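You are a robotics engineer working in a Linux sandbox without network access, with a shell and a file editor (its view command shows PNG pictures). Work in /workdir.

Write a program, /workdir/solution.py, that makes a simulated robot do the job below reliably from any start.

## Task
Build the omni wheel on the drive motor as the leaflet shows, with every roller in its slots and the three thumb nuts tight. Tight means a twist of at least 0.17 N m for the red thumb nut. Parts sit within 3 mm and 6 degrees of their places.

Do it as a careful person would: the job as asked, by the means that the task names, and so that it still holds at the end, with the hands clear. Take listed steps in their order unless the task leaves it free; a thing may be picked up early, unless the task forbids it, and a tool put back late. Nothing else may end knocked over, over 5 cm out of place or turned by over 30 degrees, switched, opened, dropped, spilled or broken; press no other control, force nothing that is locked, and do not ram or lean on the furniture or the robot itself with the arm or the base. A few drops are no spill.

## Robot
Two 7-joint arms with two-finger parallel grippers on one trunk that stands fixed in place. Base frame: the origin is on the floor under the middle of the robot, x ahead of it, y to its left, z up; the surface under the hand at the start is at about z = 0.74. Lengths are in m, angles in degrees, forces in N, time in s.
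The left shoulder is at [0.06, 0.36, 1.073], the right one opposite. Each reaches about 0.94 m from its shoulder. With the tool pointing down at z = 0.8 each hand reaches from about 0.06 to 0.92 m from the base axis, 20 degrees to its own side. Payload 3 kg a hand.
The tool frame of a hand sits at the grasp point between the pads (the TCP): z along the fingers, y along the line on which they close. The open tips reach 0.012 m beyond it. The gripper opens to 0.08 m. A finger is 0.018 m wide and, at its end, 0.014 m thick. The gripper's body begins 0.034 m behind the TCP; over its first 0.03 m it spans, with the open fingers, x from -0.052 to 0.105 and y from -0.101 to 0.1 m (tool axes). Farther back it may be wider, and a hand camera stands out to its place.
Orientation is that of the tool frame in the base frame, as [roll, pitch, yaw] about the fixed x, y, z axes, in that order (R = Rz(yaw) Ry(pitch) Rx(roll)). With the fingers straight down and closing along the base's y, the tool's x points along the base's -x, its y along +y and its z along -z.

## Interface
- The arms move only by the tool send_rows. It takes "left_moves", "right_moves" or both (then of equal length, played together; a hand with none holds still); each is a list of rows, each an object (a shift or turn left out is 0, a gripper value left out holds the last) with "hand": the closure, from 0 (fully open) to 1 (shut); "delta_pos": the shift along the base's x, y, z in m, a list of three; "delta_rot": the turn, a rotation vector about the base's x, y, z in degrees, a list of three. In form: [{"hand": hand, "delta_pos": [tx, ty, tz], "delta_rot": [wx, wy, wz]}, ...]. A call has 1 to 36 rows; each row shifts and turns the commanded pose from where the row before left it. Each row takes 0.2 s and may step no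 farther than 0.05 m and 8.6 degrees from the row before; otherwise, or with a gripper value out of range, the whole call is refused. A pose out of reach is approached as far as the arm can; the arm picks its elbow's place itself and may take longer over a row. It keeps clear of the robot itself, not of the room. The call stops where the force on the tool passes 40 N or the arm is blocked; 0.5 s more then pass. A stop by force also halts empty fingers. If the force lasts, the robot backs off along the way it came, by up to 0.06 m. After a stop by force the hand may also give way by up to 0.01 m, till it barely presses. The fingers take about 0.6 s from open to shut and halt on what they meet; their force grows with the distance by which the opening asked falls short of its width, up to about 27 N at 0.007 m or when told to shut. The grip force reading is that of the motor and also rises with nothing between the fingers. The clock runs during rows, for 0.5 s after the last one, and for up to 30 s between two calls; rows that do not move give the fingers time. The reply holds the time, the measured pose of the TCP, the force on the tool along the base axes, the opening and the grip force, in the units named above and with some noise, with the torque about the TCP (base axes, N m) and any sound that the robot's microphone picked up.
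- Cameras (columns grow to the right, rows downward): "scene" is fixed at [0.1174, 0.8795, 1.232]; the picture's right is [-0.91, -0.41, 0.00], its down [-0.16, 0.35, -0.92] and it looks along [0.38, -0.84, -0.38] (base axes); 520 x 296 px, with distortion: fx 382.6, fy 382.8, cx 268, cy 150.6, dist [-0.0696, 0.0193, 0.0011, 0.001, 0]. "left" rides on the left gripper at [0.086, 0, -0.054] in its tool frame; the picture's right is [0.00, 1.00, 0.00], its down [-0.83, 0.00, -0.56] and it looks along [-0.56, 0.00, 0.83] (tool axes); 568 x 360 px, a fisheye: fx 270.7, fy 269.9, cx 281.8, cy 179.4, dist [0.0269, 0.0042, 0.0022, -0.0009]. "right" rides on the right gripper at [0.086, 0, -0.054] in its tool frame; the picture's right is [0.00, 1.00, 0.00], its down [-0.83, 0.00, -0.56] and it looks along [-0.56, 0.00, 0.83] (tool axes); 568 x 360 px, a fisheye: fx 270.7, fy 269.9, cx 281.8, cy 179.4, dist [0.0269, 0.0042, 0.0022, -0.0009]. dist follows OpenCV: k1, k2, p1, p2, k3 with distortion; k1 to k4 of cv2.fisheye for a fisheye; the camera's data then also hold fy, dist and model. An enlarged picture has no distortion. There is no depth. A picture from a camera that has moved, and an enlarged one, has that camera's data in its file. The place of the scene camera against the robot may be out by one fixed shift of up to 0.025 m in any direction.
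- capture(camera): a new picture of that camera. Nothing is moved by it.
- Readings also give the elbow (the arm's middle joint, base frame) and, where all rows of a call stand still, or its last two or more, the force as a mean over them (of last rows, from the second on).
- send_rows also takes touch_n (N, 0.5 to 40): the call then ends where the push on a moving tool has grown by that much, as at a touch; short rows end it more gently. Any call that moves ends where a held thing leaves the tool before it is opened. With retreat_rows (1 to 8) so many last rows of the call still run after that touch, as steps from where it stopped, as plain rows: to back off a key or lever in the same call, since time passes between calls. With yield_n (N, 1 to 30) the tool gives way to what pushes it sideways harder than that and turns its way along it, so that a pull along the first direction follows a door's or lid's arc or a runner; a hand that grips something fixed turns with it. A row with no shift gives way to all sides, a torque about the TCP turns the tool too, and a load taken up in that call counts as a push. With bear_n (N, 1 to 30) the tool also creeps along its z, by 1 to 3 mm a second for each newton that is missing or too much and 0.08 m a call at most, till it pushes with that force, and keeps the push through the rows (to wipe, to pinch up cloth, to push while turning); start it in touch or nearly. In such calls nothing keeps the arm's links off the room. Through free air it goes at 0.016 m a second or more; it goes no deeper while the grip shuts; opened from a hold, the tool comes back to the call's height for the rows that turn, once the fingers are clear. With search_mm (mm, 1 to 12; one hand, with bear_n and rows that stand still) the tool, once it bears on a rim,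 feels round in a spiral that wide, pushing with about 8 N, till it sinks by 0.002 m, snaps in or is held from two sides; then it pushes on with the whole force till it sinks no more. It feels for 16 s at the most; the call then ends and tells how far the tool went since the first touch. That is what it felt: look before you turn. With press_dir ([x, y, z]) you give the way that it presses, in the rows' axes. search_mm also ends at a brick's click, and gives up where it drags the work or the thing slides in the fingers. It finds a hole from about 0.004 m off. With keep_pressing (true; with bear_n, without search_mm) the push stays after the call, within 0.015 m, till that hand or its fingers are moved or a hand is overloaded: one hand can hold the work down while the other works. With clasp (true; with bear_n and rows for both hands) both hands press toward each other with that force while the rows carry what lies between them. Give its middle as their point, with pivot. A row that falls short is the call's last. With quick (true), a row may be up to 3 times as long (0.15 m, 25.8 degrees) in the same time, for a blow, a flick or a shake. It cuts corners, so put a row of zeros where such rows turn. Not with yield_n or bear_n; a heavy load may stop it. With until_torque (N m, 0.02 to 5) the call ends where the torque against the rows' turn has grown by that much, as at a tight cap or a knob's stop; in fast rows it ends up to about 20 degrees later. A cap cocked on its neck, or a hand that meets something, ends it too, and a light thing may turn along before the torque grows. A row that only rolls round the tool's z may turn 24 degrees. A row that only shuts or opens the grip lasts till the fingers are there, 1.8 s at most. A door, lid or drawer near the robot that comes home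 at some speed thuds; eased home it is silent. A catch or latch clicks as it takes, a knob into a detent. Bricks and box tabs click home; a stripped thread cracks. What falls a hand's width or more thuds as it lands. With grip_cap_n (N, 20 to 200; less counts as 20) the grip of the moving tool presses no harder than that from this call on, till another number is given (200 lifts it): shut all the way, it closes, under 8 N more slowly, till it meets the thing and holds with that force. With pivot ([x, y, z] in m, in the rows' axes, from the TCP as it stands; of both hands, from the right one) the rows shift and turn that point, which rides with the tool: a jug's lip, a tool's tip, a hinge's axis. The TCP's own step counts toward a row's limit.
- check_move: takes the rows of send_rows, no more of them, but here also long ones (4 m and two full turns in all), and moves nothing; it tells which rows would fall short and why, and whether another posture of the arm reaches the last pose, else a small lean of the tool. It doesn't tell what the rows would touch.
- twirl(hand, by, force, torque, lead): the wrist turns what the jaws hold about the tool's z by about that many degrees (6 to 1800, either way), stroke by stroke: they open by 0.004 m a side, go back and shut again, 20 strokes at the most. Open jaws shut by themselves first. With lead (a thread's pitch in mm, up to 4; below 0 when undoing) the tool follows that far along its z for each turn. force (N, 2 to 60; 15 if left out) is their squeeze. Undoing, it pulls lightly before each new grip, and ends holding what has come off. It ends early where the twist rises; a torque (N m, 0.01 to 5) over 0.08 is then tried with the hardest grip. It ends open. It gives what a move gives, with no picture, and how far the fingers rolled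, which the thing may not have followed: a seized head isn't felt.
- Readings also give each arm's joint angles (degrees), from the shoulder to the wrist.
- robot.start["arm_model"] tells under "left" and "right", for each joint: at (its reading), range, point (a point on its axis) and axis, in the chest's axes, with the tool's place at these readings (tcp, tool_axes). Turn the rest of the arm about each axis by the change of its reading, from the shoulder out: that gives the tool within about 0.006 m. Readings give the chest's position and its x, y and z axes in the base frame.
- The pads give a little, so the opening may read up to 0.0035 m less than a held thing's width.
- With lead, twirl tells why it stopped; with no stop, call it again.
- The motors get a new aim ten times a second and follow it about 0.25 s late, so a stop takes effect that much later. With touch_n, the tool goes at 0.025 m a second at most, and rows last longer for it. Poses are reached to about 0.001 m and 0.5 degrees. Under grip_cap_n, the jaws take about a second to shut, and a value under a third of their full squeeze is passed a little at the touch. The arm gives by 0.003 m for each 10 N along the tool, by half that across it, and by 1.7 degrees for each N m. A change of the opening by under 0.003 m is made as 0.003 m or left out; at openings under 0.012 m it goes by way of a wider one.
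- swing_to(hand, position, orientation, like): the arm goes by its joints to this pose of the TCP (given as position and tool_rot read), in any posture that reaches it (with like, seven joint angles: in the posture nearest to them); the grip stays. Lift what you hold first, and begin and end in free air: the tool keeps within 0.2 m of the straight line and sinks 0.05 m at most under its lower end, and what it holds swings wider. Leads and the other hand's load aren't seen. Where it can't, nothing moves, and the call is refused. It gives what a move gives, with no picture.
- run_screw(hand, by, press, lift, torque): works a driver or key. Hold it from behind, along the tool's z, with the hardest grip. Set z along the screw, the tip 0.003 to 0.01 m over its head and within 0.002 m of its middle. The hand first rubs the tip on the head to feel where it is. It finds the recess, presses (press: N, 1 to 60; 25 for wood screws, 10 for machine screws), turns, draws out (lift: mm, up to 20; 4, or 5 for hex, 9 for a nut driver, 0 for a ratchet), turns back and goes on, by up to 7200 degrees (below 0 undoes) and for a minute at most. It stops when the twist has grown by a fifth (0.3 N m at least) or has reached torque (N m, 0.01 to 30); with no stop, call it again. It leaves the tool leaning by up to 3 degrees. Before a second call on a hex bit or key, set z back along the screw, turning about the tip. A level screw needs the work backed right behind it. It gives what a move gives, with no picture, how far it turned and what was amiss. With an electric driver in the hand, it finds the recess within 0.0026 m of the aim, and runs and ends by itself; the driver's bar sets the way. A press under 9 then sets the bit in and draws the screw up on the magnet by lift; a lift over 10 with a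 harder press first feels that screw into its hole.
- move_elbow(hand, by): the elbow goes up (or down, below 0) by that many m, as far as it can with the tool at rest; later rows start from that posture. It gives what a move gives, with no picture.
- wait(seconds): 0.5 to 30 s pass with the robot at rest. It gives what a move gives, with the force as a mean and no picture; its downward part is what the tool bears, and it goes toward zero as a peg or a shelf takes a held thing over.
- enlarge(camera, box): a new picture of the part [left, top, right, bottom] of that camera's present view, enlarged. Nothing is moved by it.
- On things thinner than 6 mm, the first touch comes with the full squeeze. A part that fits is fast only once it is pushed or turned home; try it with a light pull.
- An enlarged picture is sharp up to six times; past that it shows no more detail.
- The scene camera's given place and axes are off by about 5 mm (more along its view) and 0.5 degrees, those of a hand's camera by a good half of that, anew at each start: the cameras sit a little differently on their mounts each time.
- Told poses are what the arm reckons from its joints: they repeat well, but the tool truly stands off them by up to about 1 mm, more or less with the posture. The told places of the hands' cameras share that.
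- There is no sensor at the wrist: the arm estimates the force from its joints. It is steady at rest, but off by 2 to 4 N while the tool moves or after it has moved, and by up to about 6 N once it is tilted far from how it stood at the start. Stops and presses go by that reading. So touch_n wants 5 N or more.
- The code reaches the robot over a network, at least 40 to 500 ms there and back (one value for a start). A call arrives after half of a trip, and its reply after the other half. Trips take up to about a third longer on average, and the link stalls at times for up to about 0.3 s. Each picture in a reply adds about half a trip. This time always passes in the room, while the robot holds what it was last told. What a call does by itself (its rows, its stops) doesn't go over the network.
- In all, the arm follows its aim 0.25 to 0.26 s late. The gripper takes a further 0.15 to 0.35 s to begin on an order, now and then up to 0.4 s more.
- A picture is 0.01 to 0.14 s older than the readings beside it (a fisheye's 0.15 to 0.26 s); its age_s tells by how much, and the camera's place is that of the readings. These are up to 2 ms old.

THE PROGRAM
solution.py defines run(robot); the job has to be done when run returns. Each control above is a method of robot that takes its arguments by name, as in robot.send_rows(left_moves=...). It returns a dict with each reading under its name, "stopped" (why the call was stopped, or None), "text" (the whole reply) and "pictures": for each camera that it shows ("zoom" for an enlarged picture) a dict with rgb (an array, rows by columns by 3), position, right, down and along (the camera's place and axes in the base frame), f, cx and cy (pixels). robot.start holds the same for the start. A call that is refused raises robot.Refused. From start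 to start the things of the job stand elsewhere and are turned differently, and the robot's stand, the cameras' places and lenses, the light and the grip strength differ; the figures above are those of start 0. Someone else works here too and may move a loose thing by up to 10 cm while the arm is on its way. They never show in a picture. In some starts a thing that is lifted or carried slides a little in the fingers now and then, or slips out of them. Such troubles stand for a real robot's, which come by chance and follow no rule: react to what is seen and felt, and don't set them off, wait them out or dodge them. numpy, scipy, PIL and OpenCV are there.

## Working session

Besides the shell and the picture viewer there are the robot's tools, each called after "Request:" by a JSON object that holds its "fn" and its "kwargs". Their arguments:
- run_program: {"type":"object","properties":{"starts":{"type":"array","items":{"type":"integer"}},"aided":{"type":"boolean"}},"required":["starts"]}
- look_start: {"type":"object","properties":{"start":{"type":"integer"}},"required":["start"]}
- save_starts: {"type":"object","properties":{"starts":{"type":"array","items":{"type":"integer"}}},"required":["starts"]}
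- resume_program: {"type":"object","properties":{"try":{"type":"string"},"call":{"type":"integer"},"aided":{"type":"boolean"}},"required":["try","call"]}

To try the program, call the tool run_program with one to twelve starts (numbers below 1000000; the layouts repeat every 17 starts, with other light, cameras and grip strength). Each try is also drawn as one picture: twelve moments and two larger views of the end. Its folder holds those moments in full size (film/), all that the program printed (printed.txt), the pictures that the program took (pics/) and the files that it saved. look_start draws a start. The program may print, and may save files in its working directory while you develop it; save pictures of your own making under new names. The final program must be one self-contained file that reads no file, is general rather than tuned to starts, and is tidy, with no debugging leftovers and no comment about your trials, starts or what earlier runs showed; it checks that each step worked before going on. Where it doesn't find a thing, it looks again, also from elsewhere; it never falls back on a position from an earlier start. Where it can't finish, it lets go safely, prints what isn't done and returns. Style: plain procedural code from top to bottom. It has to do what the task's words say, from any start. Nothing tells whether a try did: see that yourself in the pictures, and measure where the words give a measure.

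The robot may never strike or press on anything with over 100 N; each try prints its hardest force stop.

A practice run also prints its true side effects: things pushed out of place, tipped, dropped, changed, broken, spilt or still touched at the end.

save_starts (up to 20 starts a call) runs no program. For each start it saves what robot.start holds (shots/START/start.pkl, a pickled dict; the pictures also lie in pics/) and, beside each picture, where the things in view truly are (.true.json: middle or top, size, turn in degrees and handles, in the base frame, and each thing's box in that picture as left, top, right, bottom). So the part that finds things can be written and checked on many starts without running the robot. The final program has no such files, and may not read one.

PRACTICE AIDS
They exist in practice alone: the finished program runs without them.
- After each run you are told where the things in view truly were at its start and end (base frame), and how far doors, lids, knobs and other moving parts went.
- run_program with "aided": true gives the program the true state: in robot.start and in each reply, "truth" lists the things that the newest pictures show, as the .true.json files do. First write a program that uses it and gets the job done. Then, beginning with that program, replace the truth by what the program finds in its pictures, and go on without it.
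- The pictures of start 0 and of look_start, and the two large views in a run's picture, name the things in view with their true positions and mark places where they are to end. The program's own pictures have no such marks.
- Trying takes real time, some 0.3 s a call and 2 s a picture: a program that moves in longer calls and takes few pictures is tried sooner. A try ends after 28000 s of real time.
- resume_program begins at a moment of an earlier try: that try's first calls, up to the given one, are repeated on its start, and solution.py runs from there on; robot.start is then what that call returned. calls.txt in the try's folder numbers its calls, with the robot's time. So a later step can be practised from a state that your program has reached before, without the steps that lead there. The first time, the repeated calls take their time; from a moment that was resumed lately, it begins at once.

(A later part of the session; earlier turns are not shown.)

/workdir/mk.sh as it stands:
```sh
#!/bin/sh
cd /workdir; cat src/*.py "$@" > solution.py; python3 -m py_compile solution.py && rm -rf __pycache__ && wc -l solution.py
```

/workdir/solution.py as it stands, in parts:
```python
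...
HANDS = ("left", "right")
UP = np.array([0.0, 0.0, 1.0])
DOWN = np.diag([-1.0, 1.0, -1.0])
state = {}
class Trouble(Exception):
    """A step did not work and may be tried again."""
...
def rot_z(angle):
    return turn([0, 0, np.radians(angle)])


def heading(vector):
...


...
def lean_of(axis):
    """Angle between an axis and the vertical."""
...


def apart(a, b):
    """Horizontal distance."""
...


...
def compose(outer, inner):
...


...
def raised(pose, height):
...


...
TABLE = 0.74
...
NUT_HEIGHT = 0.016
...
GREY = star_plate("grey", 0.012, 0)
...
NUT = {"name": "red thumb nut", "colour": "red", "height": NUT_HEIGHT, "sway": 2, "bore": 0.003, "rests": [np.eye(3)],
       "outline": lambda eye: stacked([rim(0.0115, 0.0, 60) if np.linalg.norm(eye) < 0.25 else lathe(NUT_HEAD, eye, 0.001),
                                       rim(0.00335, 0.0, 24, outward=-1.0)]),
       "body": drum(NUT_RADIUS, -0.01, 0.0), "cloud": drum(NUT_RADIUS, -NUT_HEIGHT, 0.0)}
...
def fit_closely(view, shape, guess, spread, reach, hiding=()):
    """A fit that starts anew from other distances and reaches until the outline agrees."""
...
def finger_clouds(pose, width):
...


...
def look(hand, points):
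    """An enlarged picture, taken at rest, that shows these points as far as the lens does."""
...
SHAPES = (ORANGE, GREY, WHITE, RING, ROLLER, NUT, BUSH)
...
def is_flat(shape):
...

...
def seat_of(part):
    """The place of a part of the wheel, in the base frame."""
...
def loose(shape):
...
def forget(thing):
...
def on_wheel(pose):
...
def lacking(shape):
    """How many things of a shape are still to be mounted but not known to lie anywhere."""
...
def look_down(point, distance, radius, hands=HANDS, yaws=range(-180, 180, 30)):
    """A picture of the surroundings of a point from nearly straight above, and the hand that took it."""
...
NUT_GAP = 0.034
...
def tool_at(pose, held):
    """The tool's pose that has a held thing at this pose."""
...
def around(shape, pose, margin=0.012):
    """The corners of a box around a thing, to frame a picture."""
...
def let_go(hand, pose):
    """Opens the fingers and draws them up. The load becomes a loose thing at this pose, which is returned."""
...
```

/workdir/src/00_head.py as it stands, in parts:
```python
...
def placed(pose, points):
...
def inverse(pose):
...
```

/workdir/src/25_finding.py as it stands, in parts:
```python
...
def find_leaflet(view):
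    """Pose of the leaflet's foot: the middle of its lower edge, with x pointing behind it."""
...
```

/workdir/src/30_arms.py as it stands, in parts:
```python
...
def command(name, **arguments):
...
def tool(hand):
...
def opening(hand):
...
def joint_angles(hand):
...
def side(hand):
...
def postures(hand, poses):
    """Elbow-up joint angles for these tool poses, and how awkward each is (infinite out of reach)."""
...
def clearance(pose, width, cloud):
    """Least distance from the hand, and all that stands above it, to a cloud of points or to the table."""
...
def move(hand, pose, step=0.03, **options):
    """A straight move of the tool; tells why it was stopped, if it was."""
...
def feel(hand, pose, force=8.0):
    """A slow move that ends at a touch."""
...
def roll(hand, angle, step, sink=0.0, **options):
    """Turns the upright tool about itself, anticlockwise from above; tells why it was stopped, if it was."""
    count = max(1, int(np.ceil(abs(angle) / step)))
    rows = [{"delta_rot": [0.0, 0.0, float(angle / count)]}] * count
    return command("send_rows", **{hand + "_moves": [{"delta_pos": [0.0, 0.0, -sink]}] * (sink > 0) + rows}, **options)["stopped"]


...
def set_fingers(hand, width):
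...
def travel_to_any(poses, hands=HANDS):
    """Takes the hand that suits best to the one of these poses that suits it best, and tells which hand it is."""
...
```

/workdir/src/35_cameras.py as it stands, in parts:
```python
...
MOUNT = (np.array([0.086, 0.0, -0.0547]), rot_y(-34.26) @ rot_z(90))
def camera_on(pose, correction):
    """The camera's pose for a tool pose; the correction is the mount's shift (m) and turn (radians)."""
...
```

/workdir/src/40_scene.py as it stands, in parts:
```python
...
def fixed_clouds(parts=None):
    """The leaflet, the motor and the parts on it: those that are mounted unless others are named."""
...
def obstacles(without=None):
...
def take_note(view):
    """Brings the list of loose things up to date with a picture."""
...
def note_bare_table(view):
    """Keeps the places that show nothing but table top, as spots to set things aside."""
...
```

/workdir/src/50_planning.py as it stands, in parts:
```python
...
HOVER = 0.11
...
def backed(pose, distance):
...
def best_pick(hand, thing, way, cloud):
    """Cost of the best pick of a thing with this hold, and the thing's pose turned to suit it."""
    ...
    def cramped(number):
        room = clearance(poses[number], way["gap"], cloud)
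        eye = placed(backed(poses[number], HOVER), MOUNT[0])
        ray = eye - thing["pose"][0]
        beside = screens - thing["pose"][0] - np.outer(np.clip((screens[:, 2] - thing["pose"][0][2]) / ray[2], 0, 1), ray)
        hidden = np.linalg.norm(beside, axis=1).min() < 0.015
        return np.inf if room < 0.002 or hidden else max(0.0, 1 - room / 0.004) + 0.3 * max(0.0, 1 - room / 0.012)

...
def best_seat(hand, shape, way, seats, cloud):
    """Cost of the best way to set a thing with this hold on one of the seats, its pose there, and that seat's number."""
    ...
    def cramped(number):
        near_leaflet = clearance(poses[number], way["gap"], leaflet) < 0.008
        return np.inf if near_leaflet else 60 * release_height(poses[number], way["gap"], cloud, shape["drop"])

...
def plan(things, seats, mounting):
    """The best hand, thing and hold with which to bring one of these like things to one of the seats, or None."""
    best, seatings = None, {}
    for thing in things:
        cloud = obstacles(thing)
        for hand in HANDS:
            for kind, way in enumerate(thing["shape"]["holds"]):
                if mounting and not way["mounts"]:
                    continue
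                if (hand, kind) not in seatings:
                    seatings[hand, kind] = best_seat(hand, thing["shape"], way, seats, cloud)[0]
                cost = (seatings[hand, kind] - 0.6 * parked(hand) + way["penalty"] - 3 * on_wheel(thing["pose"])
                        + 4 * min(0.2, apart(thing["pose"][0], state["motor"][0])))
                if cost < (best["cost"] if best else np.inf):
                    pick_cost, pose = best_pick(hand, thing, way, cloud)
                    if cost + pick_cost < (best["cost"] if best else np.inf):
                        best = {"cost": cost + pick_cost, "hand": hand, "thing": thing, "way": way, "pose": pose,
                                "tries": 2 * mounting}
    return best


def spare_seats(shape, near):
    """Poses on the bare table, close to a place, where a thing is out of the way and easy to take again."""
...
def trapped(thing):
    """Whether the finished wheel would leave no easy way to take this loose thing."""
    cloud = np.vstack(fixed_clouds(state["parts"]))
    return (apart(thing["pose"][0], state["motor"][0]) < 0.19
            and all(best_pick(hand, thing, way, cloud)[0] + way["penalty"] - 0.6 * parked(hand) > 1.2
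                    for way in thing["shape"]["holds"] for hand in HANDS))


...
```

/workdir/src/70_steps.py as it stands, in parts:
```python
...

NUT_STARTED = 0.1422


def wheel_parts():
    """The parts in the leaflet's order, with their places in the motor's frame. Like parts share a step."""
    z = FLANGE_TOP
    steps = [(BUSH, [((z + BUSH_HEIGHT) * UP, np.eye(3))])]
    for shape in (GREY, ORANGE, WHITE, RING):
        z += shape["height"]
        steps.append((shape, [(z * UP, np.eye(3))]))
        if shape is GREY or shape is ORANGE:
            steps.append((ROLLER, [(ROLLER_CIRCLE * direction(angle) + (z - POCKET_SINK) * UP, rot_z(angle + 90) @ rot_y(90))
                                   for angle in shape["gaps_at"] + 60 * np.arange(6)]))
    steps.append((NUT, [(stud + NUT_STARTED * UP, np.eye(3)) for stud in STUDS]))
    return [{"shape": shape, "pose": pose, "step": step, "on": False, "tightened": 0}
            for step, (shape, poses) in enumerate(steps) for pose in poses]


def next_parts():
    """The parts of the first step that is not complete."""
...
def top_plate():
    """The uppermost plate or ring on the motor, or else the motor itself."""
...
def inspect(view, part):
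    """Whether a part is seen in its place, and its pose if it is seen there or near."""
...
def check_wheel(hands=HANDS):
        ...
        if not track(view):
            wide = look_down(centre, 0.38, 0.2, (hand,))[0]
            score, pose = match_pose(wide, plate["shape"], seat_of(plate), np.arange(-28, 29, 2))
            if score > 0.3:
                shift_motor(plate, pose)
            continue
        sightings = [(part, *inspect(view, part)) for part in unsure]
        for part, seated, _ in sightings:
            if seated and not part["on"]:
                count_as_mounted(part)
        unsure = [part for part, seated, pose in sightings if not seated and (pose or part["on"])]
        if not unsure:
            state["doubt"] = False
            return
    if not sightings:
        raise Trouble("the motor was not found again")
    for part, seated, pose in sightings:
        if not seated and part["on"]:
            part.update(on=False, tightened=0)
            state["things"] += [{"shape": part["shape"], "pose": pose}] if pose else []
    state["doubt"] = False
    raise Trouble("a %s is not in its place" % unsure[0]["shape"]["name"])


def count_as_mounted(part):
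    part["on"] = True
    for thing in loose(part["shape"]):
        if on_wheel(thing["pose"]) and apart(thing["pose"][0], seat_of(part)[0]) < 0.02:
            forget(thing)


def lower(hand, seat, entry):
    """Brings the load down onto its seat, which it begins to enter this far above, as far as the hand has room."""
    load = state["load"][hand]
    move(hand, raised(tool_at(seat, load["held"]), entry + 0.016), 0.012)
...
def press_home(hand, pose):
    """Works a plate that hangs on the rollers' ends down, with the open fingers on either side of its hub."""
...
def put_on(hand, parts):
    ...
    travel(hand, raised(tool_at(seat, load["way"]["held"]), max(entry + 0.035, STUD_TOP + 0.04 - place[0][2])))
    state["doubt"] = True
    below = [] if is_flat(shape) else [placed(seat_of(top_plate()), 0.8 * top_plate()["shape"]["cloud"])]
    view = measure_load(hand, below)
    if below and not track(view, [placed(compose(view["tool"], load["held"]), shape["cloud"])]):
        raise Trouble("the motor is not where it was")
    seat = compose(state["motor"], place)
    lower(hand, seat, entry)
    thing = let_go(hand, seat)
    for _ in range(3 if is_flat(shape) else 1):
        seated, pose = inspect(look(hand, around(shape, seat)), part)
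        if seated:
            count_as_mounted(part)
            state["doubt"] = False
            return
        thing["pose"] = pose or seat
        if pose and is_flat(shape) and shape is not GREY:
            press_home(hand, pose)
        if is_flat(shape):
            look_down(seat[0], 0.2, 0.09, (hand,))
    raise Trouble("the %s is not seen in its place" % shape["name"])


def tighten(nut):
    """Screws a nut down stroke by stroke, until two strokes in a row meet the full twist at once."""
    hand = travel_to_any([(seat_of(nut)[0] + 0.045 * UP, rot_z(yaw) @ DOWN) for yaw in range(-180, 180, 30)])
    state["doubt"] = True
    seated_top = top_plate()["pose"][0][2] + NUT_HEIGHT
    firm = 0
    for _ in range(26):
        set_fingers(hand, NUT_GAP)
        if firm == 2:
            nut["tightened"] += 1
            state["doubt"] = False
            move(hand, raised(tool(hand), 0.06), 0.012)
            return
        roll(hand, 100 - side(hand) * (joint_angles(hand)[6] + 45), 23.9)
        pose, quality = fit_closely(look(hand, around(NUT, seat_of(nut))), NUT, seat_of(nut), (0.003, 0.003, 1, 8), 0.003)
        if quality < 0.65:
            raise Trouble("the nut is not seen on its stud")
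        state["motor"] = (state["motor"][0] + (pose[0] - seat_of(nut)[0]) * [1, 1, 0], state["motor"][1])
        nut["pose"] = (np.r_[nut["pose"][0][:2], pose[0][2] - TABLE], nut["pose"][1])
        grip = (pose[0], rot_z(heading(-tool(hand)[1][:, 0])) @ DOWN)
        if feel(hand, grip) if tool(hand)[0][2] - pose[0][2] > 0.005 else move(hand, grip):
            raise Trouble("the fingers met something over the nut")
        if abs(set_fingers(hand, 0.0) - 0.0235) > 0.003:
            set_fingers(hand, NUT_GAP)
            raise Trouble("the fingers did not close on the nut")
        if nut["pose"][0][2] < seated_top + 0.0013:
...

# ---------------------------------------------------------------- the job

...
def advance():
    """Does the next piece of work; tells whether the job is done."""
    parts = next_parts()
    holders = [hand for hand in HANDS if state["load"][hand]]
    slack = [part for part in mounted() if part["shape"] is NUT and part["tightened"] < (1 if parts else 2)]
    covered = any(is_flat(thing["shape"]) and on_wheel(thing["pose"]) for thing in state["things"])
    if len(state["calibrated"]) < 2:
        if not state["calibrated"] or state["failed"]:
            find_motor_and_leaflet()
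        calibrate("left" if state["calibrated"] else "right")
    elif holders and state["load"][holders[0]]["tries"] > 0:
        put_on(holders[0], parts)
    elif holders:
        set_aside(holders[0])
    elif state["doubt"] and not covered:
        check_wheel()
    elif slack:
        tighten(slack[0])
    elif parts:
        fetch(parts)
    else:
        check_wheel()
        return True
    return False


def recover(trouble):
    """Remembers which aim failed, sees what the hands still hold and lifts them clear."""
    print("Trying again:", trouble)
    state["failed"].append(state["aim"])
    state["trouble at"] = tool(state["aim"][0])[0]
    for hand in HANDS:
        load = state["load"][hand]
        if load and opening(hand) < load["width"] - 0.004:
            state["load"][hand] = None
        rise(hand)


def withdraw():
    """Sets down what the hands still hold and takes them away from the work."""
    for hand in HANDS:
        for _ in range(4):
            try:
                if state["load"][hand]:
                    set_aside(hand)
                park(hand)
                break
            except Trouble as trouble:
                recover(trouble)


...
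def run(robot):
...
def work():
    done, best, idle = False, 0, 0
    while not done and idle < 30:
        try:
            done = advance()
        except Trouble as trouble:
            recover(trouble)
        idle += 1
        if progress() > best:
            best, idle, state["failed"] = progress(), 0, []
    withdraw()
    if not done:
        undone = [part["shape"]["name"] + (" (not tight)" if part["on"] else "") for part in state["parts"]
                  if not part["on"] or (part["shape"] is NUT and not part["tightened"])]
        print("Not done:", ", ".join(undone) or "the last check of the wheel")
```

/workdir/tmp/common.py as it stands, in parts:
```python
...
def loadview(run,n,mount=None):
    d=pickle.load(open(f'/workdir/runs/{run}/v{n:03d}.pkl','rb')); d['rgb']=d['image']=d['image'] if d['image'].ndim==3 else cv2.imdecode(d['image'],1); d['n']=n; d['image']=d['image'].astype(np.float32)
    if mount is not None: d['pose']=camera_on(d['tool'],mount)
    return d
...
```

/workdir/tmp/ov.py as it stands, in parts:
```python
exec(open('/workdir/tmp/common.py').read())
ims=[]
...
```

```bash
cd /workdir; python3 - <<'E'
def sub(path, a, b, n=1):
    s=open(path).read(); assert s.count(a)>=1, (path,a); open(path,'w').write(s.replace(a,b) if n==0 else s.replace(a,b,n))
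P='src/30_arms.py'
sub(P,'''rows = [{"delta_rot": [0.0, 0.0, float(angle / count)]}] * count''','''rows = [{"delta_rot": (-angle / count * tool(hand)[1][:, 2]).tolist()}] * count''')
P='src/70_steps.py'
sub(P,'''        if not seated and part["on"]:
            part.update(on=False, tightened=0)
            state["things"] += [{"shape": part["shape"], "pose": pose}] if pose else []
    state["doubt"] = False
    raise Trouble("a %s is not in its place" % unsure[0]["shape"]["name"])


def count_as_mounted(part):
    part["on"] = True
    for thing in loose(part["shape"]):
''','''        if not seated and not (pose and part["tightened"]):
            record(part, False, pose)
    state["doubt"] = False
    raise Trouble("a %s is not in its place" % unsure[0]["shape"]["name"])


def record(part, seated, pose=None):
    """Notes that a part is in its place, or that it is loose at a pose near it, or that it is not there."""
    part["on"] = seated
    for thing in loose(part["shape"]):
''')
sub(P,'''            forget(thing)


def lower''','''            forget(thing)
    if pose and not seated:
        state["things"].append({"shape": part["shape"], "pose": pose})


def lower''')
sub(P,'''            if seated and not part["on"]:
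                count_as_mounted(part)
''','''            if seated:
                record(part, True)
''')
s=open(P).read(); i=s.index('    thing = let_go(hand, seat)\n'); j=s.index('# ---------------------------------------------------------------- the job')
s=s[:i]+'''    let_go(hand, seat)
    seated, pose = inspect(look(hand, around(shape, seat)), part)
    record(part, seated, pose or seat)
    if not seated:
        raise Trouble("the %s is not seen in its place" % shape["name"])
    state["doubt"] = False


def seat_plate(part):
    """Looks again at a plate that was not seen in its place, and presses it home if it hangs."""
    for _ in range(3):
        view, hand = look_down(seat_of(part)[0], 0.2, 0.09)
        seated, pose = inspect(view, part)
        if pose:
            record(part, seated, pose)
        if seated or (pose and part["shape"] is GREY):
            break
        if pose:
            press_home(hand, pose)
        else:
            state["failed"].append(state["aim"])
    state["doubt"] = False


def grip_nut(hand, nut):
    """Turns the open hand back, sees where the nut is and takes hold of it."""
    roll(hand, 100 - side(hand) * (joint_angles(hand)[6] + 45), 23.9)
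    guess = seat_of(nut)
    pose, quality = fit_closely(look(hand, around(NUT, guess)), NUT, guess, (0.003, 0.003, 1, 8), 0.003)
    if quality < 0.65:
        raise Trouble("the nut is not seen on its stud")
    state["motor"] = (state["motor"][0] + (pose[0] - guess[0]) * [1, 1, 0], state["motor"][1])
    nut["pose"] = (np.r_[nut["pose"][0][:2], pose[0][2] - TABLE], nut["pose"][1])
    grip = (pose[0], rot_z(heading(-tool(hand)[1][:, 0])) @ DOWN)
    if feel(hand, grip) if tool(hand)[0][2] - pose[0][2] > 0.005 else move(hand, grip):
        raise Trouble("the fingers met something over the nut")
    if abs(set_fingers(hand, 0.0) - 0.0235) > 0.003:
        raise Trouble("the fingers did not close on the nut")


def tighten(nut):
    """Screws a nut down stroke by stroke, until two strokes in a row meet the full twist at once."""
    hand = travel_to_any([(seat_of(nut)[0] + 0.045 * UP, rot_z(yaw) @ DOWN) for yaw in range(-180, 180, 30)])
    set_fingers(hand, NUT_GAP)
    state["doubt"] = True
    firm = 0
    for _ in range(24):
        try:
            grip_nut(hand, nut)
            nut["turned"] = True
            if nut["pose"][0][2] > top_plate()["pose"][0][2] + NUT_HEIGHT + 0.0013:
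                roll(hand, -190, 23.9, 0.001)
            else:
                firm = firm + 1 if roll(hand, -42, 6, until_torque=NUT_TWIST) else 0
                roll(hand, -140, 15, until_torque=0.4)
        finally:
            set_fingers(hand, NUT_GAP)
        if firm == 2:
            nut["tightened"] += 1
            state["doubt"] = False
            move(hand, raised(tool(hand), 0.06), 0.012)
            return
    raise Trouble("the nut does not get tight")


'''+s[j:]
s=s.replace('not (pose and part["tightened"])','not part["turned"]').replace('"on": False, "tightened": 0}','"on": False, "turned": False, "tightened": 0}')
s=s.replace('NUT_STARTED = 0.1422\n','NUT_STARTED = 0.1422\nNUT_TWIST = 0.23\n')
s=s.replace('''    covered = any(is_flat(thing["shape"]) and on_wheel(thing["pose"]) for thing in state["things"])
''','''    covered = parts and is_flat(parts[0]["shape"]) and any(on_wheel(thing["pose"]) for thing in loose(parts[0]["shape"]))
''').replace('''    elif state["doubt"] and not covered:
''','''    elif state["doubt"] and covered:
        seat_plate(parts[0])
    elif state["doubt"]:
''').replace('idle < 30','idle < 40')
open(P,'w').write(s)
E
cat > dev/hooks.py <<'E'


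import pickle as _pk, os as _os, base64 as _b64, zlib as _z, time as _t
np.set_printoptions(precision=1, suppress=True, linewidth=200)
_n = [0]; _calls = [0]; _log = open('log.txt', 'w')
def say(*a):
    _log.write('%6.1f c%d ' % (state['reading']['time_s'], _calls[0]) + ' '.join(map(str, a)) + '\n'); _log.flush()
_print = print
def print(*a):
    say('TROUBLE', *a)
    if a[0].startswith('Not done'): _print('Not done')
def _wrap(name):
    def deco(f):
        old = globals()[name]
        globals()[name] = lambda *a, **k: f(old, *a, **k)
    return deco
def _rel(p, q):
    return '%s mm %s deg' % ((p[0] - q[0]) * 1000, Rotation.from_matrix(p[1] @ q[1].T).as_rotvec(degrees=True))
@_wrap('look')
def _(old, hand, points):
    v = old(hand, points); _calls[0] += 1
    d = dict(v); d['image'] = np.clip(np.round(v['image']), 0, 255).astype(np.uint8); d['side'] = hand; d['time'] = state['reading']['time_s']
    d['opening'] = opening(hand); d['mount'] = state['mount'][hand].copy(); d['points'] = np.asarray(points); d['state'] = _snap(False)
    d['image'] = cv2.imencode('.jpg', d['image'], [cv2.IMWRITE_JPEG_QUALITY, 97, cv2.IMWRITE_JPEG_SAMPLING_FACTOR, cv2.IMWRITE_JPEG_SAMPLING_FACTOR_444])[1]
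    d['hand'] = []
    _pk.dump(d, open('v%03d.pkl' % _n[0], 'wb')); v['n'] = _n[0]; _n[0] += 1
    return v
@_wrap('command')
def _(old, name, **k):
    r = old(name, **k)
    _calls[0] += 1
    extra = ' / '.join(l for l in r['text'].split('\n') if not l.startswith(('left', 'right', 'chest', 'time_s', 'stopped')))
    if (r['stopped'] and 'until_torque' not in k and 'touch_n' not in k) or extra.strip() or (r['stopped'] and 'touch_n' in k and 'changed by' not in r['stopped']):
        say('  !', name, (r['stopped'] or '')[:200], '|', extra[:200])
    return r
@_wrap('fit_closely')
def _(old, view, shape, guess, *a, **k):
    p, q = old(view, shape, guess, *a, **k)
    say('  fit v%s %s q=%.2f' % (view.get('n'), shape['name'], q), _rel(p, guess))
    _pk.dump((shape['name'], guess, p, q), open('f%03d.pkl' % view.get('n'), 'ab'))
    return p, q
@_wrap('take_note')
def _(old, view):
    old(view)
    say('note v%d' % view['n'], 'lacking', [(s['colour'], lacking(s)) for s in SHAPES if lacking(s)], 'loose', len(state['things']))
@_wrap('feel')
def _(old, hand, pose, *a, **k):
    r = old(hand, pose, *a, **k); say('  feel', 'TOUCH' if r else '', _rel(tool(hand), pose), 'F', state['reading'][hand + '_wrist_force']); return r
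@_wrap('set_fingers')
def _(old, hand, w):
    r = old(hand, w)
    if w == 0: say('  shut', r, state['reading'][hand + '_gripper_force'], state['reading'][hand + '_wrist_force'])
    return r
@_wrap('pick')
def _(old, c):
    g = tool_at(c['pose'], c['way']['held'])
    say('PICK' if c['tries'] else 'PICK-ASIDE', c['thing']['shape']['name'], c['hand'], 'cost %.2f' % c['cost'], c['pose'][0] * 1000, 'd %.0f' % (1000 * apart(c['pose'][0], state['motor'][0])), 'lean %.0f yaw %.0f' % (lean_of(g[1][:, 2]), heading(-g[1][:, 0])), 'w', c['way']['width'], postures(c['hand'], [g])[0][0].round())
    return old(c)
@_wrap('lower')
def _(old, hand, seat, entry):
    try: old(hand, seat, entry)
    finally: l = state['load'][hand]; say('  lowered', 'load-seat', _rel(compose(tool(hand), l['held']), seat), 'held', _rel(l['held'], l['way']['held']))
@_wrap('roll')
def _(old, hand, angle, *a, **k):
    q = joint_angles(hand)[6]; r = old(hand, angle, *a, **k)
    if k: say('  roll', angle, k, 'STOP' if r else 'free', 'turned %.0f' % abs(joint_angles(hand)[6] - q))
    return r
@_wrap('grip_nut')
def _(old, hand, nut):
    old(hand, nut); say('  nut z %.1f' % (1000 * nut['pose'][0][2]), hand, joint_angles(hand).round())
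@_wrap('calibrate')
def _(old, h):
    old(h); say('CAL', h, state['mount'][h][:3] * 1000, np.degrees(state['mount'][h][3:]), state['motor'][0] * 1000, '%.1f' % heading(state['motor'][1][:, 0]))
for _name in ('wiggle', 'press_home', 'check_wheel', 'seat_plate', 'tighten', 'set_aside', 'search', 'withdraw'):
    def _f(old, *a, _name=_name, **k):
        say(_name.upper()); return old(*a, **k)
    _wrap(_name)(_f)
@_wrap('advance')
def _(old):
    _pk.dump(_snap(), open('c%04d.pkl' % _calls[0], 'wb'))
    r = old()
    if r: say('DONE', state['motor'][0] * 1000, '%.1f' % heading(state['motor'][1][:, 0]))
    return r
@_wrap('run')
def _(old, robot):
    try:
        if 'BLOB' in globals(): restore(robot, BLOB, CALLS); work()
        else: old(robot)
    except Exception:
        import traceback; say('CRASH', traceback.format_exc()); _print('crash')
_SH = {s['name']: s for s in SHAPES}
def _conv(x, to):
    if isinstance(x, dict):
        if to and x.get('name') in _SH and 'outline' in x: return '@' + x['name']
        return {k: _conv(v, to) for k, v in x.items()}
    if isinstance(x, list): return [_conv(v, to) for v in x]
    if not to and isinstance(x, str) and x.startswith('@'): return _SH[x[1:]]
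    return x
def _snap(full=True):
    s = _conv({k: v for k, v in state.items() if k not in ('robot', 'reading') and (full or k != 'bare')}, True)
    if full:
        st = state['robot'].start
        s['_start'] = {k: st[k] for k in ('arm_model', 'chest position', 'chest axes')}
        s['_start']['pictures'] = {h: dict(st['pictures'][h], rgb=np.zeros(st['pictures'][h]['rgb'].shape[:2] + (0,))) for h in HANDS}
        s['_reading'] = {k: v for k, v in state['reading'].items() if k not in ('pictures', 'truth')}
    return s
def restore(robot, blob, calls):
    s = _conv(_pk.loads(_z.decompress(_b64.b64decode(blob))), False); s.pop('_reading')
    reading = dict(robot.start); robot.start.update(s.pop('_start')); _calls[0] = calls
    state.update(s, robot=robot, reading=reading)
    command('wait', seconds=0.5)
E
python3 - <<'E'
s=open('/workdir/tmp/common.py').read()
s=s.replace("    if mount is not None:","    if not d['hand']: d['hand']=finger_clouds(d['tool'],d['opening'])\n    if mount is not None:")
open('/workdir/tmp/common.py','w').write(s)
E
./mk.sh dev/hooks.py; python3 -m pyflakes solution.py 2>&1 | head; du -sh runs; df -h /workdir | tail -1
```

```text
1766 solution.py
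python3.13: No module named pyflakes
864M	runs
/dev/vda        252G  2.3G   79G   3% /
```

```bash
cd /workdir; cat > tmp/dry.py <<'E'
import sys,time,pickle,json,os
os.makedirs('/workdir/tmp/junk/%s'%sys.argv[1],exist_ok=True); os.chdir('/workdir/tmp/junk/%s'%sys.argv[1])
import glob
exec(compile(''.join(open(f).read() for f in sorted(glob.glob('/workdir/src/*.py'))),'sol','exec'))
np.set_printoptions(precision=2,suppress=True)
class Mock:
    Refused=RuntimeError
    def __init__(s,n):
        s.start=pickle.load(open(f'/workdir/shots/{n}/start.pkl','rb')); s.r=dict(s.start,stopped=None); s.swings=0
    def setp(s,h,p,R):
        j,a=postures(h,[(p,R)]); s.r[h+'_position']=p; s.r[h+'_tool_rot']=Rotation.from_matrix(R).as_euler('xyz',degrees=True); s.r[h+'_joint angles']=j[0]
    def send_rows(s,**k):
        for h in HANDS:
            if h+'_moves' in k:
                p,R=tool(h)
                for row in k[h+'_moves']:
                    p=p+row.get('delta_pos',0); R=Rotation.from_rotvec(row.get('delta_rot',[0,0,0]),degrees=True).as_matrix()@R
                    if 'hand' in row: s.r[h+'_opening']=0.08*(1-row['hand']) or W[0]
                s.setp(h,p,R)
        return dict(s.r,stopped='t' if 'until_torque' in k else None)
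    def swing_to(s,hand,position,orientation,like):
        s.swings+=1; s.setp(hand,np.array(position),Rotation.from_euler('xyz',orientation,degrees=True).as_matrix()); return dict(s.r)
W=[0]; out=[]
def look(hand,points): return dict(tool=tool(hand))
def fit_closely(view,shape,guess,*a):
    if shape is NUT and sys._getframe(1).f_code.co_name=='grip_nut': W[0]=0.0235; return (np.r_[guess[0][:2],max(0.8765,guess[0][2]-0.002)],guess[1]),1.0
    return guess,1.0
def inspect(view,part): return (True,seat_of(part)) if part['on'] or any(on_wheel(t['pose']) for t in loose(part['shape'])) else (False,None)
_pick=pick
def pick(c):
    W[0]=c['way']['width']; g=tool_at(c['pose'],c['way']['held'])
    out.append(('' if c['tries'] else '[aside %d]'%(1000*apart(c['pose'][0],state['motor'][0])))+c['thing']['shape']['colour'][:2]+c['hand'][0].upper()+'%.1f/%.0f'%(c['cost'],lean_of(g[1][:,2]))); _pick(c)
_print=print
def print(*a): out.append('{%s}'%' '.join(map(str,a)))
def find_motor_and_leaflet(): pass
def calibrate(hand):
    global V
    V=[]; C=pickle.load(open('/workdir/tmp/cal.pkl','rb'))
    for n in (2,0,1):
        d=pickle.load(open(f'/workdir/runs/009_start{S}/v{n:03d}.pkl','rb')); d['image']=d['image'].astype(np.float32); h=d['side']
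        d['pose']=camera_on(d['tool'],C[S,h][0]); V.append(d)
    state['leaflet']=find_leaflet(V[0]); state['motor']=C[S,hand][1]; state['calibrated'].append(hand)
def search():
    if not state['bare']:
        for v in V: take_note(v); note_bare_table(v)
    state["unfound"] = sum(lacking(shape) for shape in SHAPES); out.append('(search %d bare %d)'%(state['unfound'],len(state['bare'])))
for S in map(int,sys.argv[1:]):
    t=time.time(); out=[]; m=Mock(S); run(m); _print(S,'%.0fs swings %d'%(time.time()-t,m.swings),' '.join(out)[:900],flush=True)
E
export OMP_NUM_THREADS=1; (timeout 560 python3 tmp/dry.py 1 2 3 6 9 > tmp/d1.txt 2>&1 &  timeout 560 python3 tmp/dry.py 10 11 12 13 14 > tmp/d2.txt 2>&1; wait); tail -n 12 tmp/d1.txt tmp/d2.txt
```

```text
==> tmp/d1.txt <==
1 26s swings 83 (search 0 bare 130) brR0.8/0 [aside 126]blR1.0/8 grR1.6/14 blR0.7/0 blR0.9/0 blR0.9/0 blR0.9/0 blL1.5/0 blL1.0/0 orL0.8/0 blL0.8/0 blL0.8/0 blL1.1/18 blR1.5/0 blR1.3/0 [aside 157]blR0.8/0 blR1.5/0 whL2.1/0 meL1.4/15 reL0.9/0 reR1.5/0 reR1.3/0
2 36s swings 113 (search 0 bare 161) brR0.8/1 grR1.4/15 blR0.7/0 blR0.7/0 blR0.7/0 blR0.9/0 blR0.9/0 blR0.9/0 orL1.4/0 blL0.8/0 blL0.8/0 blL1.6/18 blL0.9/0 blR2.4/30 [aside 166]blR1.4/17 blR1.0/0 whL2.2/0 meL1.4/15 reL0.9/0 reL0.9/0 {Trying again: no red thumb nut was found that a hand can take} {Trying again: no red thumb nut was found that a hand can take} {Trying again: no red thumb nut was found that a hand can take} {Trying again: no red thumb nut was found that a hand can take} {Trying again: no red thumb nut was found that a hand can take} {Trying again: no red thumb nut was found that a hand can take} {Trying again: no red thumb nut was found that a hand can take} {Trying again: no red thumb nut was found that a hand can take} {Trying again: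 no red thumb nut was found that a hand can take} {Trying again: no red thumb nut was found that a hand can take} {Trying again: no red thumb nut was found th
3 33s swings 106 (search 0 bare 197) brR0.8/0 grR1.3/14 blR0.9/0 blR0.9/0 blR0.8/0 blR0.9/0 blR1.0/0 blR1.1/0 orR0.8/0 blR1.3/18 blL1.5/0 blL0.8/0 blL1.0/0 blR2.6/30 blR2.2/30 whL2.2/0 meL0.9/0 reR1.5/0 reR0.9/0 {Trying again: the right arm has no clear way} reR1.0/0 {Trying again: no red thumb nut was found that a hand can take} {Trying again: no red thumb nut was found that a hand can take} {Trying again: no red thumb nut was found that a hand can take} {Trying again: no red thumb nut was found that a hand can take} {Trying again: no red thumb nut was found that a hand can take} {Trying again: no red thumb nut was found that a hand can take} {Trying again: no red thumb nut was found that a hand can take} {Trying again: no red thumb nut was found that a hand can take} {Trying again: no red thumb nut was found that a hand can take} {Trying again: no red thumb nut was found that a hand can take} {Trying a
6 25s swings 71 (search 0 bare 182) brR0.6/0 grR1.3/14 blR0.8/0 blR0.9/0 blR0.8/0 blR0.9/0 blR0.9/0 blR1.0/0 orR0.8/0 blR1.2/8 blR1.2/8 blR1.3/0 blR1.4/8 blL1.6/0 [aside 132]blL1.4/15 blL1.2/0 whL1.5/0 meL1.0/0 reL0.9/0 reL0.9/0 reR1.7/0
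9 33s swings 73 (search 0 bare 156) brL0.7/0 [aside 80]blR1.3/8 grR1.2/14 blR0.8/0 blR0.8/0 blR0.9/0 blR0.8/0 blR0.9/0 blR0.9/0 {Trying again: the right arm has no clear way} blR0.9/0 orR0.9/0 blR0.9/0 {Trying again: the right arm has no clear way} blR1.1/8 blR0.9/0 {Trying again: the right arm has no clear way} blR1.2/18 blR1.6/18 blR1.3/18 blR1.8/30 [aside 151]blR1.0/0 blR1.2/8 whL2.5/10 meL1.3/0 reL0.8/0 reL0.9/0 reL0.9/0

==> tmp/d2.txt <==
10 24s swings 75 (search 0 bare 187) brR0.6/0 grR1.2/14 blR0.8/0 blR0.8/0 blR0.9/0 blR0.8/0 blR0.9/0 blR1.2/8 orR0.9/0 blR1.3/8 blR1.3/18 blR1.5/30 blL1.5/0 blL1.0/8 blL1.6/18 whL1.5/0 meL1.2/0 reL0.9/0 reL0.9/0 reR1.6/0
11 24s swings 75 (search 0 bare 135) brR1.3/16 grR1.4/14 blR0.7/8 blR0.8/0 blR0.8/0 blR0.9/0 blR1.0/18 blR0.9/0 orR0.9/0 blR1.1/8 blR1.3/30 blR1.4/8 blL1.5/0 blL0.9/0 blL1.9/30 whL1.7/0 meL1.0/0 reL0.9/0 reL0.9/0 reR1.5/0
12 63s swings 75 (search 0 bare 192) brL0.5/0 grL1.6/23 blL0.8/0 blL0.9/0 blL0.9/0 blL0.9/0 blL1.0/0 blR1.6/0 orR0.9/0 blR0.8/0 blR1.0/0 blR1.3/8 blR1.9/30 {Trying again: no blue roller was found that a hand can take} {Trying again: no blue roller was found that a hand can take} {Trying again: no blue roller was found that a hand can take} {Trying again: no blue roller was found that a hand can take} {Trying again: no blue roller was found that a hand can take} {Trying again: no blue roller was found that a hand can take} {Trying again: no blue roller was found that a hand can take} {Trying again: no blue roller was found that a hand can take} {Trying again: no blue roller was found that a hand can take} {Trying again: no blue roller was found that a hand can take} {Trying again: no blue roller was found that a hand can take} {Trying again: no blue roller was found that a hand can take} {Trying again: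 no
13 41s swings 104 (search 0 bare 181) [aside 357]brL1.8/42 brL1.5/15 grL1.8/23 blL0.8/8 blL0.9/0 blL0.9/0 blL1.0/0 blL1.1/0 blL1.4/0 orL1.0/0 blL1.1/8 blL1.3/18 blR1.4/0 blR0.9/0 blR1.7/30 [aside 169]blL2.4/15 blL1.3/0 whL1.6/0 meL1.6/15 reL0.9/0 reL1.0/0 {Trying again: no red thumb nut was found that a hand can take} {Trying again: no red thumb nut was found that a hand can take} {Trying again: no red thumb nut was found that a hand can take} {Trying again: no red thumb nut was found that a hand can take} {Trying again: no red thumb nut was found that a hand can take} {Trying again: no red thumb nut was found that a hand can take} {Trying again: no red thumb nut was found that a hand can take} {Trying again: no red thumb nut was found that a hand can take} {Trying again: no red thumb nut was found that a hand can take} {Trying again: no red thumb nut was found that a hand can take} {Trying again: no red 
14 25s swings 75 (search 0 bare 138) brL0.8/0 grL1.4/15 blL0.8/0 blL0.9/0 blL0.9/0 blL0.8/0 blL1.1/8 blL1.2/0 orL0.8/0 blL1.2/18 blR1.5/0 blR0.8/0 blR0.9/0 blR0.8/0 blR1.5/18 whL2.2/10 meL1.3/14 reL0.7/0 reL0.9/0 reL1.0/0
```

```bash
cd /workdir; cat > tmp/dry2.py <<'E'
src=open('/workdir/tmp/dry.py').read(); src=src[:src.index('for S in map')]
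exec(src)
class Stop(Exception): pass
def recover(tr):
    if 'was found' in str(tr):
        for t in state['things']:
            _print(t['shape']['name'],t['pose'][0],'motor frame',placed(inverse(state['motor']),t['pose'][0]),'d',apart(t['pose'][0],state['motor'][0]),'leaf',placed(inverse(state['leaflet']),t['pose'][0]),'trapped',trapped(t))
            _print([[round(float(best_pick(h,t,w,obstacles(t))[0]),2) for w in t['shape']['holds']] for h in HANDS])
            seats=spare_seats(t['shape'],t['pose'][0]); _print('spare',len(seats),[[round(float(best_seat(h,t['shape'],w,seats,obstacles(t))[0]),2) for w in t['shape']['holds']] for h in HANDS])
            _print('seat',[round(float(best_seat(h,t['shape'],t['shape']['holds'][0],[seat_of(p) for p in next_parts()],obstacles(t))[0]),2) for h in HANDS])
        raise Stop
    h,p=state['aim']; _print(tr,'from',tool(h)[0],joint_angles(h),'to',p[0],postures(h,[p])[0][0],'load',state['load'][h] and state['load'][h]['shape']['name'],'clear',clearance(tool(h),opening(h),obstacles()),clearance(p,opening(h),obstacles()))
    _rec(tr)
_rec=eval('None'); exec(open('/workdir/src/70_steps.py').read().split('def recover')[1].split('def withdraw')[0].join(['def _rec','']))
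for S in map(int,sys.argv[1:]):
    _print('==',S); out=[]
    try: run(Mock(S))
    except Stop: pass
E
export OMP_NUM_THREADS=1; (timeout 560 python3 tmp/dry2.py 2 3 9 > tmp/d1.txt 2>&1 &  timeout 560 python3 tmp/dry2.py 12 13 > tmp/d2.txt 2>&1; wait); cat tmp/d1.txt tmp/d2.txt | cut -c1-250
```

```text
== 2
red thumb nut [0.53 0.06 0.76] motor frame [0.11 0.02 0.02] d 0.11117177911260602 leaf [-0.23 -0.06  0.02] trapped False
[[inf, inf, 1.17, inf], [inf, inf, 0.87, inf]]
spare 4 [[inf, inf, inf, inf], [inf, inf, inf, inf]]
seat [0.01, 0.6]
== 3
the right arm has no clear way from [ 0.46 -0.01  0.94] [ 41.34   7.34   0.   131.06   0.    41.61  37.  ] to [ 0.66 -0.25  0.87] [ 10.75  26.37   0.   114.52  -0.01  39.13  54.37] load None clear 0.048216588788868676 0.008519397578919424
red thumb nut [0.58 0.01 0.76] motor frame [0.   0.12 0.02] d 0.12040735137870537 leaf [-0.04 -0.06  0.02] trapped True
[[inf, inf, inf, inf], [inf, inf, inf, inf]]
spare 4 [[inf, inf, inf, inf], [inf, inf, inf, inf]]
seat [0.6, 0.0]
== 9
the right arm has no clear way from [0.49 0.08 0.92] [  45.48   21.76    0.    112.93    0.     45.32 -117.24] to [ 0.68 -0.16  0.88] [ 17.97  31.5    0.   103.6    0.05  45.02 -73.82] load None clear 0.046400261482492565 0.014318815994205234
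the right arm has no clear way from [0.52 0.05 0.93] [  42.01   20.55    0.    112.26    0.     47.2  -150.71] to [ 0.68 -0.16  0.88] [ 17.97  31.5    0.   103.6    0.05  45.02 -73.82] load None clear 0.05464695782932536 0.014318815994205234
the right arm has no clear way from [0.61 0.07 0.95] [  38.14   33.68    0.     88.97    0.     57.36 -154.58] to [ 0.68 -0.16  0.88] [ 17.97  31.5    0.   103.6    0.05  45.02 -73.82] load None clear 0.0682678664696306 0.014318815994205234
== 12
blue roller [0.35 0.01 0.75] motor frame [ 0.09 -0.07  0.01] d 0.11491548499364945 leaf [-0.29 -0.07  0.01] trapped False
[[inf, inf, inf, inf, inf], [inf, inf, inf, inf, inf]]
spare 12 [[0.62, 0.6, 0.6, 0.62, 0.6], [0.25, 0.54, 0.07, 0.13, 0.0]]
seat [0.64, 0.08]
blue roller [0.3  0.01 0.75] motor frame [ 0.09 -0.11  0.01] d 0.14396284950948832 leaf [-0.33 -0.06  0.01] trapped False
[[inf, inf, inf, inf, inf], [inf, inf, inf, inf, inf]]
spare 12 [[0.62, 0.6, 0.6, 0.62, 0.6], [0.4, 0.54, 0.07, 0.28, 0.0]]
seat [0.64, 0.08]
red thumb nut [0.59 0.03 0.76] motor frame [0.07 0.17 0.02] d 0.18971939001901733 leaf [-0.04 -0.05  0.02] trapped False
[[0.75, 0.83, 0.84, inf], [0.15, 0.22, 0.21, inf]]
spare 4 [[inf, inf, inf, inf], [inf, inf, inf, inf]]
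seat [inf, inf]
white star plate [0.35 0.51 0.75] motor frame [-0.41 -0.07  0.01] d 0.41670348211542885 leaf [-0.29  0.43  0.01] trapped False
[[1.2, 0.86], [inf, inf]]
spare 4 [[inf, inf], [inf, inf]]
seat [inf, inf]
clamp ring [0.27 0.16 0.75] motor frame [-0.06 -0.15  0.01] d 0.16199585990854282 leaf [-0.36  0.08  0.01] trapped False
[[inf, 1.7, inf, inf, inf, 1.71, inf, 1.61], [0.72, 0.7, 0.73, 0.66, 0.79, 0.69, 1.81, inf]]
spare 4 [[inf, inf, inf, inf, inf, inf, inf, inf], [inf, inf, inf, inf, inf, inf, inf, inf]]
seat [inf, inf]
red thumb nut [0.59 0.15 0.76] motor frame [-0.05  0.18  0.02] d 0.181904646934884 leaf [-0.04  0.07  0.02] trapped False
[[0.72, 0.82, 0.79, inf], [0.19, 0.23, 0.27, inf]]
spare 4 [[inf, inf, inf, inf], [inf, inf, inf, inf]]
seat [inf, inf]
red thumb nut [ 0.32 -0.06  0.76] motor frame [ 0.16 -0.1   0.02] d 0.1870625446885173 leaf [-0.31 -0.14  0.02] trapped False
[[0.71, 0.74, 0.86, 0.76], [0.18, 0.14, 0.3, 0.17]]
spare 4 [[inf, inf, inf, inf], [inf, inf, inf, inf]]
seat [inf, inf]
== 13
red thumb nut [ 0.28 -0.28  0.76] motor frame [ 0.43 -0.17  0.02] d 0.4649991407876182 leaf [-0.31 -0.44  0.02] trapped False
[[inf, 0.31, 0.14, 0.35], [inf, 1.48, 1.68, 0.85]]
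spare 4 [[inf, inf, inf, inf], [inf, inf, inf, inf]]
seat [0.15, 0.6]
```

```bash
cd /workdir; python3 - <<'E'
s=open('tmp/dry2.py').read()
s=s.replace("        raise Stop","""            _print(seats[:1]); g=tool_at(seats[0],t['shape']['holds'][0]['held']); _print(g,postures('left',[g]),clearance(g,0.034,obstacles(t)),clearance(g,0.034,fixed_clouds()[0]),t['shape']['drop'])
        raise Stop""")
open('tmp/dry3.py','w').write(s)
E
python3 tmp/dry3.py 13 | cut -c1-200
```

```text
== 13
red thumb nut [ 0.28 -0.28  0.76] motor frame [ 0.43 -0.17  0.02] d 0.4649991407876182 leaf [-0.31 -0.44  0.02] trapped False
[[inf, 0.31, 0.14, 0.35], [inf, 1.48, 1.68, 0.85]]
spare 4 [[inf, inf, inf, inf], [inf, inf, inf, inf]]
seat [0.15, 0.6]
[(array([ 0.31, -0.2 ,  0.76]), array([[1., 0., 0.],
       [0., 1., 0.],
       [0., 0., 1.]]))]
(array([ 0.31, -0.2 ,  0.76]), array([[-1.,  0.,  0.],
       [ 0.,  1.,  0.],
       [ 0.,  0., -1.]])) (array([[ 66.52,  40.76,   0.  , 110.06,   0.  ,  29.17,  66.5 ]]), array([0.])) 0.007499999999999959 0.007499999999999959 0.002
```

```bash
cd /workdir; python3 - <<'E'
def sub(path, a, b, n=1):
    s=open(path).read(); assert s.count(a)>=1, (path,a); open(path,'w').write(s.replace(a,b) if n==0 else s.replace(a,b,n))
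P='src/50_planning.py'
sub(P,'clearance(poses[number], way["gap"], leaflet) < 0.008','clearance(raised(poses[number], 0.02), way["gap"], leaflet) < 0.018')
sub(P,'''        eye = placed(backed(poses[number], HOVER), MOUNT[0])
''','''        hover = backed(poses[number], HOVER)
        if room < 0.002 or clearance(hover, way["gap"], cloud) < 0.02:
            return np.inf
        eye = placed(hover, MOUNT[0])
''')
sub(P,'np.inf if room < 0.002 or hidden else','np.inf if hidden else')
sub(P,'4 * min(0.2, apart','10 * min(0.19, apart')
sub(P,'''    cloud = np.vstack(fixed_clouds(state["parts"]))
''','''    cloud = np.vstack(fixed_clouds(state["parts"]) + [obstacles(thing)])
''')
E
export OMP_NUM_THREADS=1; (timeout 560 python3 tmp/dry.py 1 2 3 6 9 > tmp/d1.txt 2>&1 &  timeout 560 python3 tmp/dry.py 10 11 12 13 14 > tmp/d2.txt 2>&1; wait); cat tmp/d1.txt tmp/d2.txt | cut -c1-520
```

```text
1 36s swings 83 (search 0 bare 130) brR1.9/0 [aside 126]blR1.8/8 grR2.7/14 blR1.6/0 blR2.0/8 blR2.0/0 blR2.0/0 blL2.6/0 blL2.1/0 orL1.9/0 blL1.9/0 blL1.9/0 blL2.0/0 blR2.6/0 blR2.0/0 [aside 157]blR1.7/0 blR2.6/0 whL3.2/0 meL2.5/15 reL2.0/0 reR2.6/0 reR2.4/0
2 35s swings 95 (search 0 bare 161) brR1.9/1 grR2.5/15 blR1.6/0 blR1.6/0 blR1.8/0 blR2.0/0 blR2.0/0 blR2.0/0 orL2.5/0 blL1.9/0 blL1.9/0 blL2.7/18 blL2.0/0 blR3.5/30 [aside 166]blR2.4/17 blR2.1/0 whL3.3/0 meL2.4/15 reL2.0/0 reL2.0/0 [aside 111]reR2.3/20 reR2.0/0
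3 53s swings 106 (search 0 bare 197) brR1.9/0 grR2.4/14 blR2.0/0 blR2.0/0 blR1.9/0 blR2.0/0 blR2.1/0 blR2.2/0 orR1.9/0 blR2.4/18 blL2.6/0 blL1.9/0 blL2.1/0 blR3.7/30 blR3.3/30 whL3.3/0 meL2.0/0 reR2.6/0 reR2.1/0 {Trying again: the right arm has no clear way} reR2.1/0 {Trying again: no red thumb nut was found that a hand can take} {Trying again: no red thumb nut was found that a hand can take} {Trying again: no red thumb nut was found that a hand can take} {Trying again: no red thumb nut was found that a hand can ta
6 25s swings 69 (search 0 bare 182) brR1.5/0 grR2.4/14 blR1.8/8 blR2.0/0 blR2.0/0 blR1.9/0 blR2.1/0 blR2.0/0 orR1.9/0 blR2.3/8 blR2.3/8 blR2.4/0 blR2.5/8 blL2.7/0 [aside 132]blL2.2/15 blL2.3/0 whL2.6/0 meL2.1/0 reL2.0/0 reL2.0/0 reR2.8/0
9 30s swings 75 (search 0 bare 156) brL1.6/0 [aside 151]blL1.6/0 [aside 80]blR1.8/8 grR2.3/14 blR1.9/0 blR1.9/0 blR2.0/0 blR1.9/0 blR2.0/0 blR2.0/0 orR2.0/0 blR2.2/8 blR2.2/8 blR2.2/8 blR2.7/18 blR2.3/18 blR2.8/30 whL3.6/10 meL2.4/0 reL1.7/0 reL2.0/0 reL2.0/0
10 31s swings 73 (search 0 bare 187) brR1.5/0 grR2.3/14 blR1.9/0 blR2.0/0 blR2.0/0 blR1.9/0 blR2.0/0 blR2.3/8 orR2.0/0 blR2.4/8 blR2.4/18 blR2.6/30 blL2.6/0 blL2.1/8 blL2.7/18 whL2.6/0 meL2.3/0 reL2.0/0 reL2.0/0 reR2.7/0
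11 31s swings 75 (search 0 bare 135) brR2.4/16 grR2.5/14 blR1.5/8 blR1.6/18 blR2.0/0 blR1.9/0 blR2.1/0 blR2.0/0 orR2.0/0 blR2.2/8 blR2.3/30 blR2.5/8 blL2.6/0 blL2.0/0 blL2.9/30 whL2.8/0 meL2.1/0 reL2.0/0 reL2.0/0 reR2.6/0
12 41s swings 90 (search 0 bare 192) brL1.3/0 [aside 143]blL2.3/18 grL2.8/23 blL1.9/0 blL2.0/0 blL2.0/0 blL2.0/0 blL2.1/0 blL2.3/0 orL2.0/0 blR2.6/0 blR2.0/0 blR2.0/0 blR2.5/8 blR3.1/30 [aside 114]blR2.3/15 blR2.5/18 whL3.4/10 meR3.0/1 reR2.0/0 reR2.0/0 reR2.1/0
13 38s swings 85 (search 0 bare 181) [aside 357]brL2.9/42 brL2.6/15 grL2.9/23 blL1.6/8 blL1.9/0 blL2.0/0 blL2.1/0 blL2.1/0 blL2.5/0 orL2.1/0 blL2.0/0 blL2.3/18 blR2.5/0 blR2.0/0 blR2.8/30 [aside 169]blL3.4/15 blL2.0/0 whL2.7/0 meL2.6/15 reL2.0/0 reL2.1/0 [aside 464]reL2.4/20 reL2.2/0
14 26s swings 75 (search 0 bare 138) brL1.9/0 grL2.5/15 blL1.8/8 blL1.9/0 blL2.0/0 blL2.0/0 blL1.9/0 blL2.2/0 orL1.9/0 blL2.3/18 blR2.6/0 blR1.9/0 blR2.0/0 blR1.9/0 blR2.6/18 whL3.3/10 meL2.3/14 reL1.7/0 reL2.0/0 reL2.1/0
```

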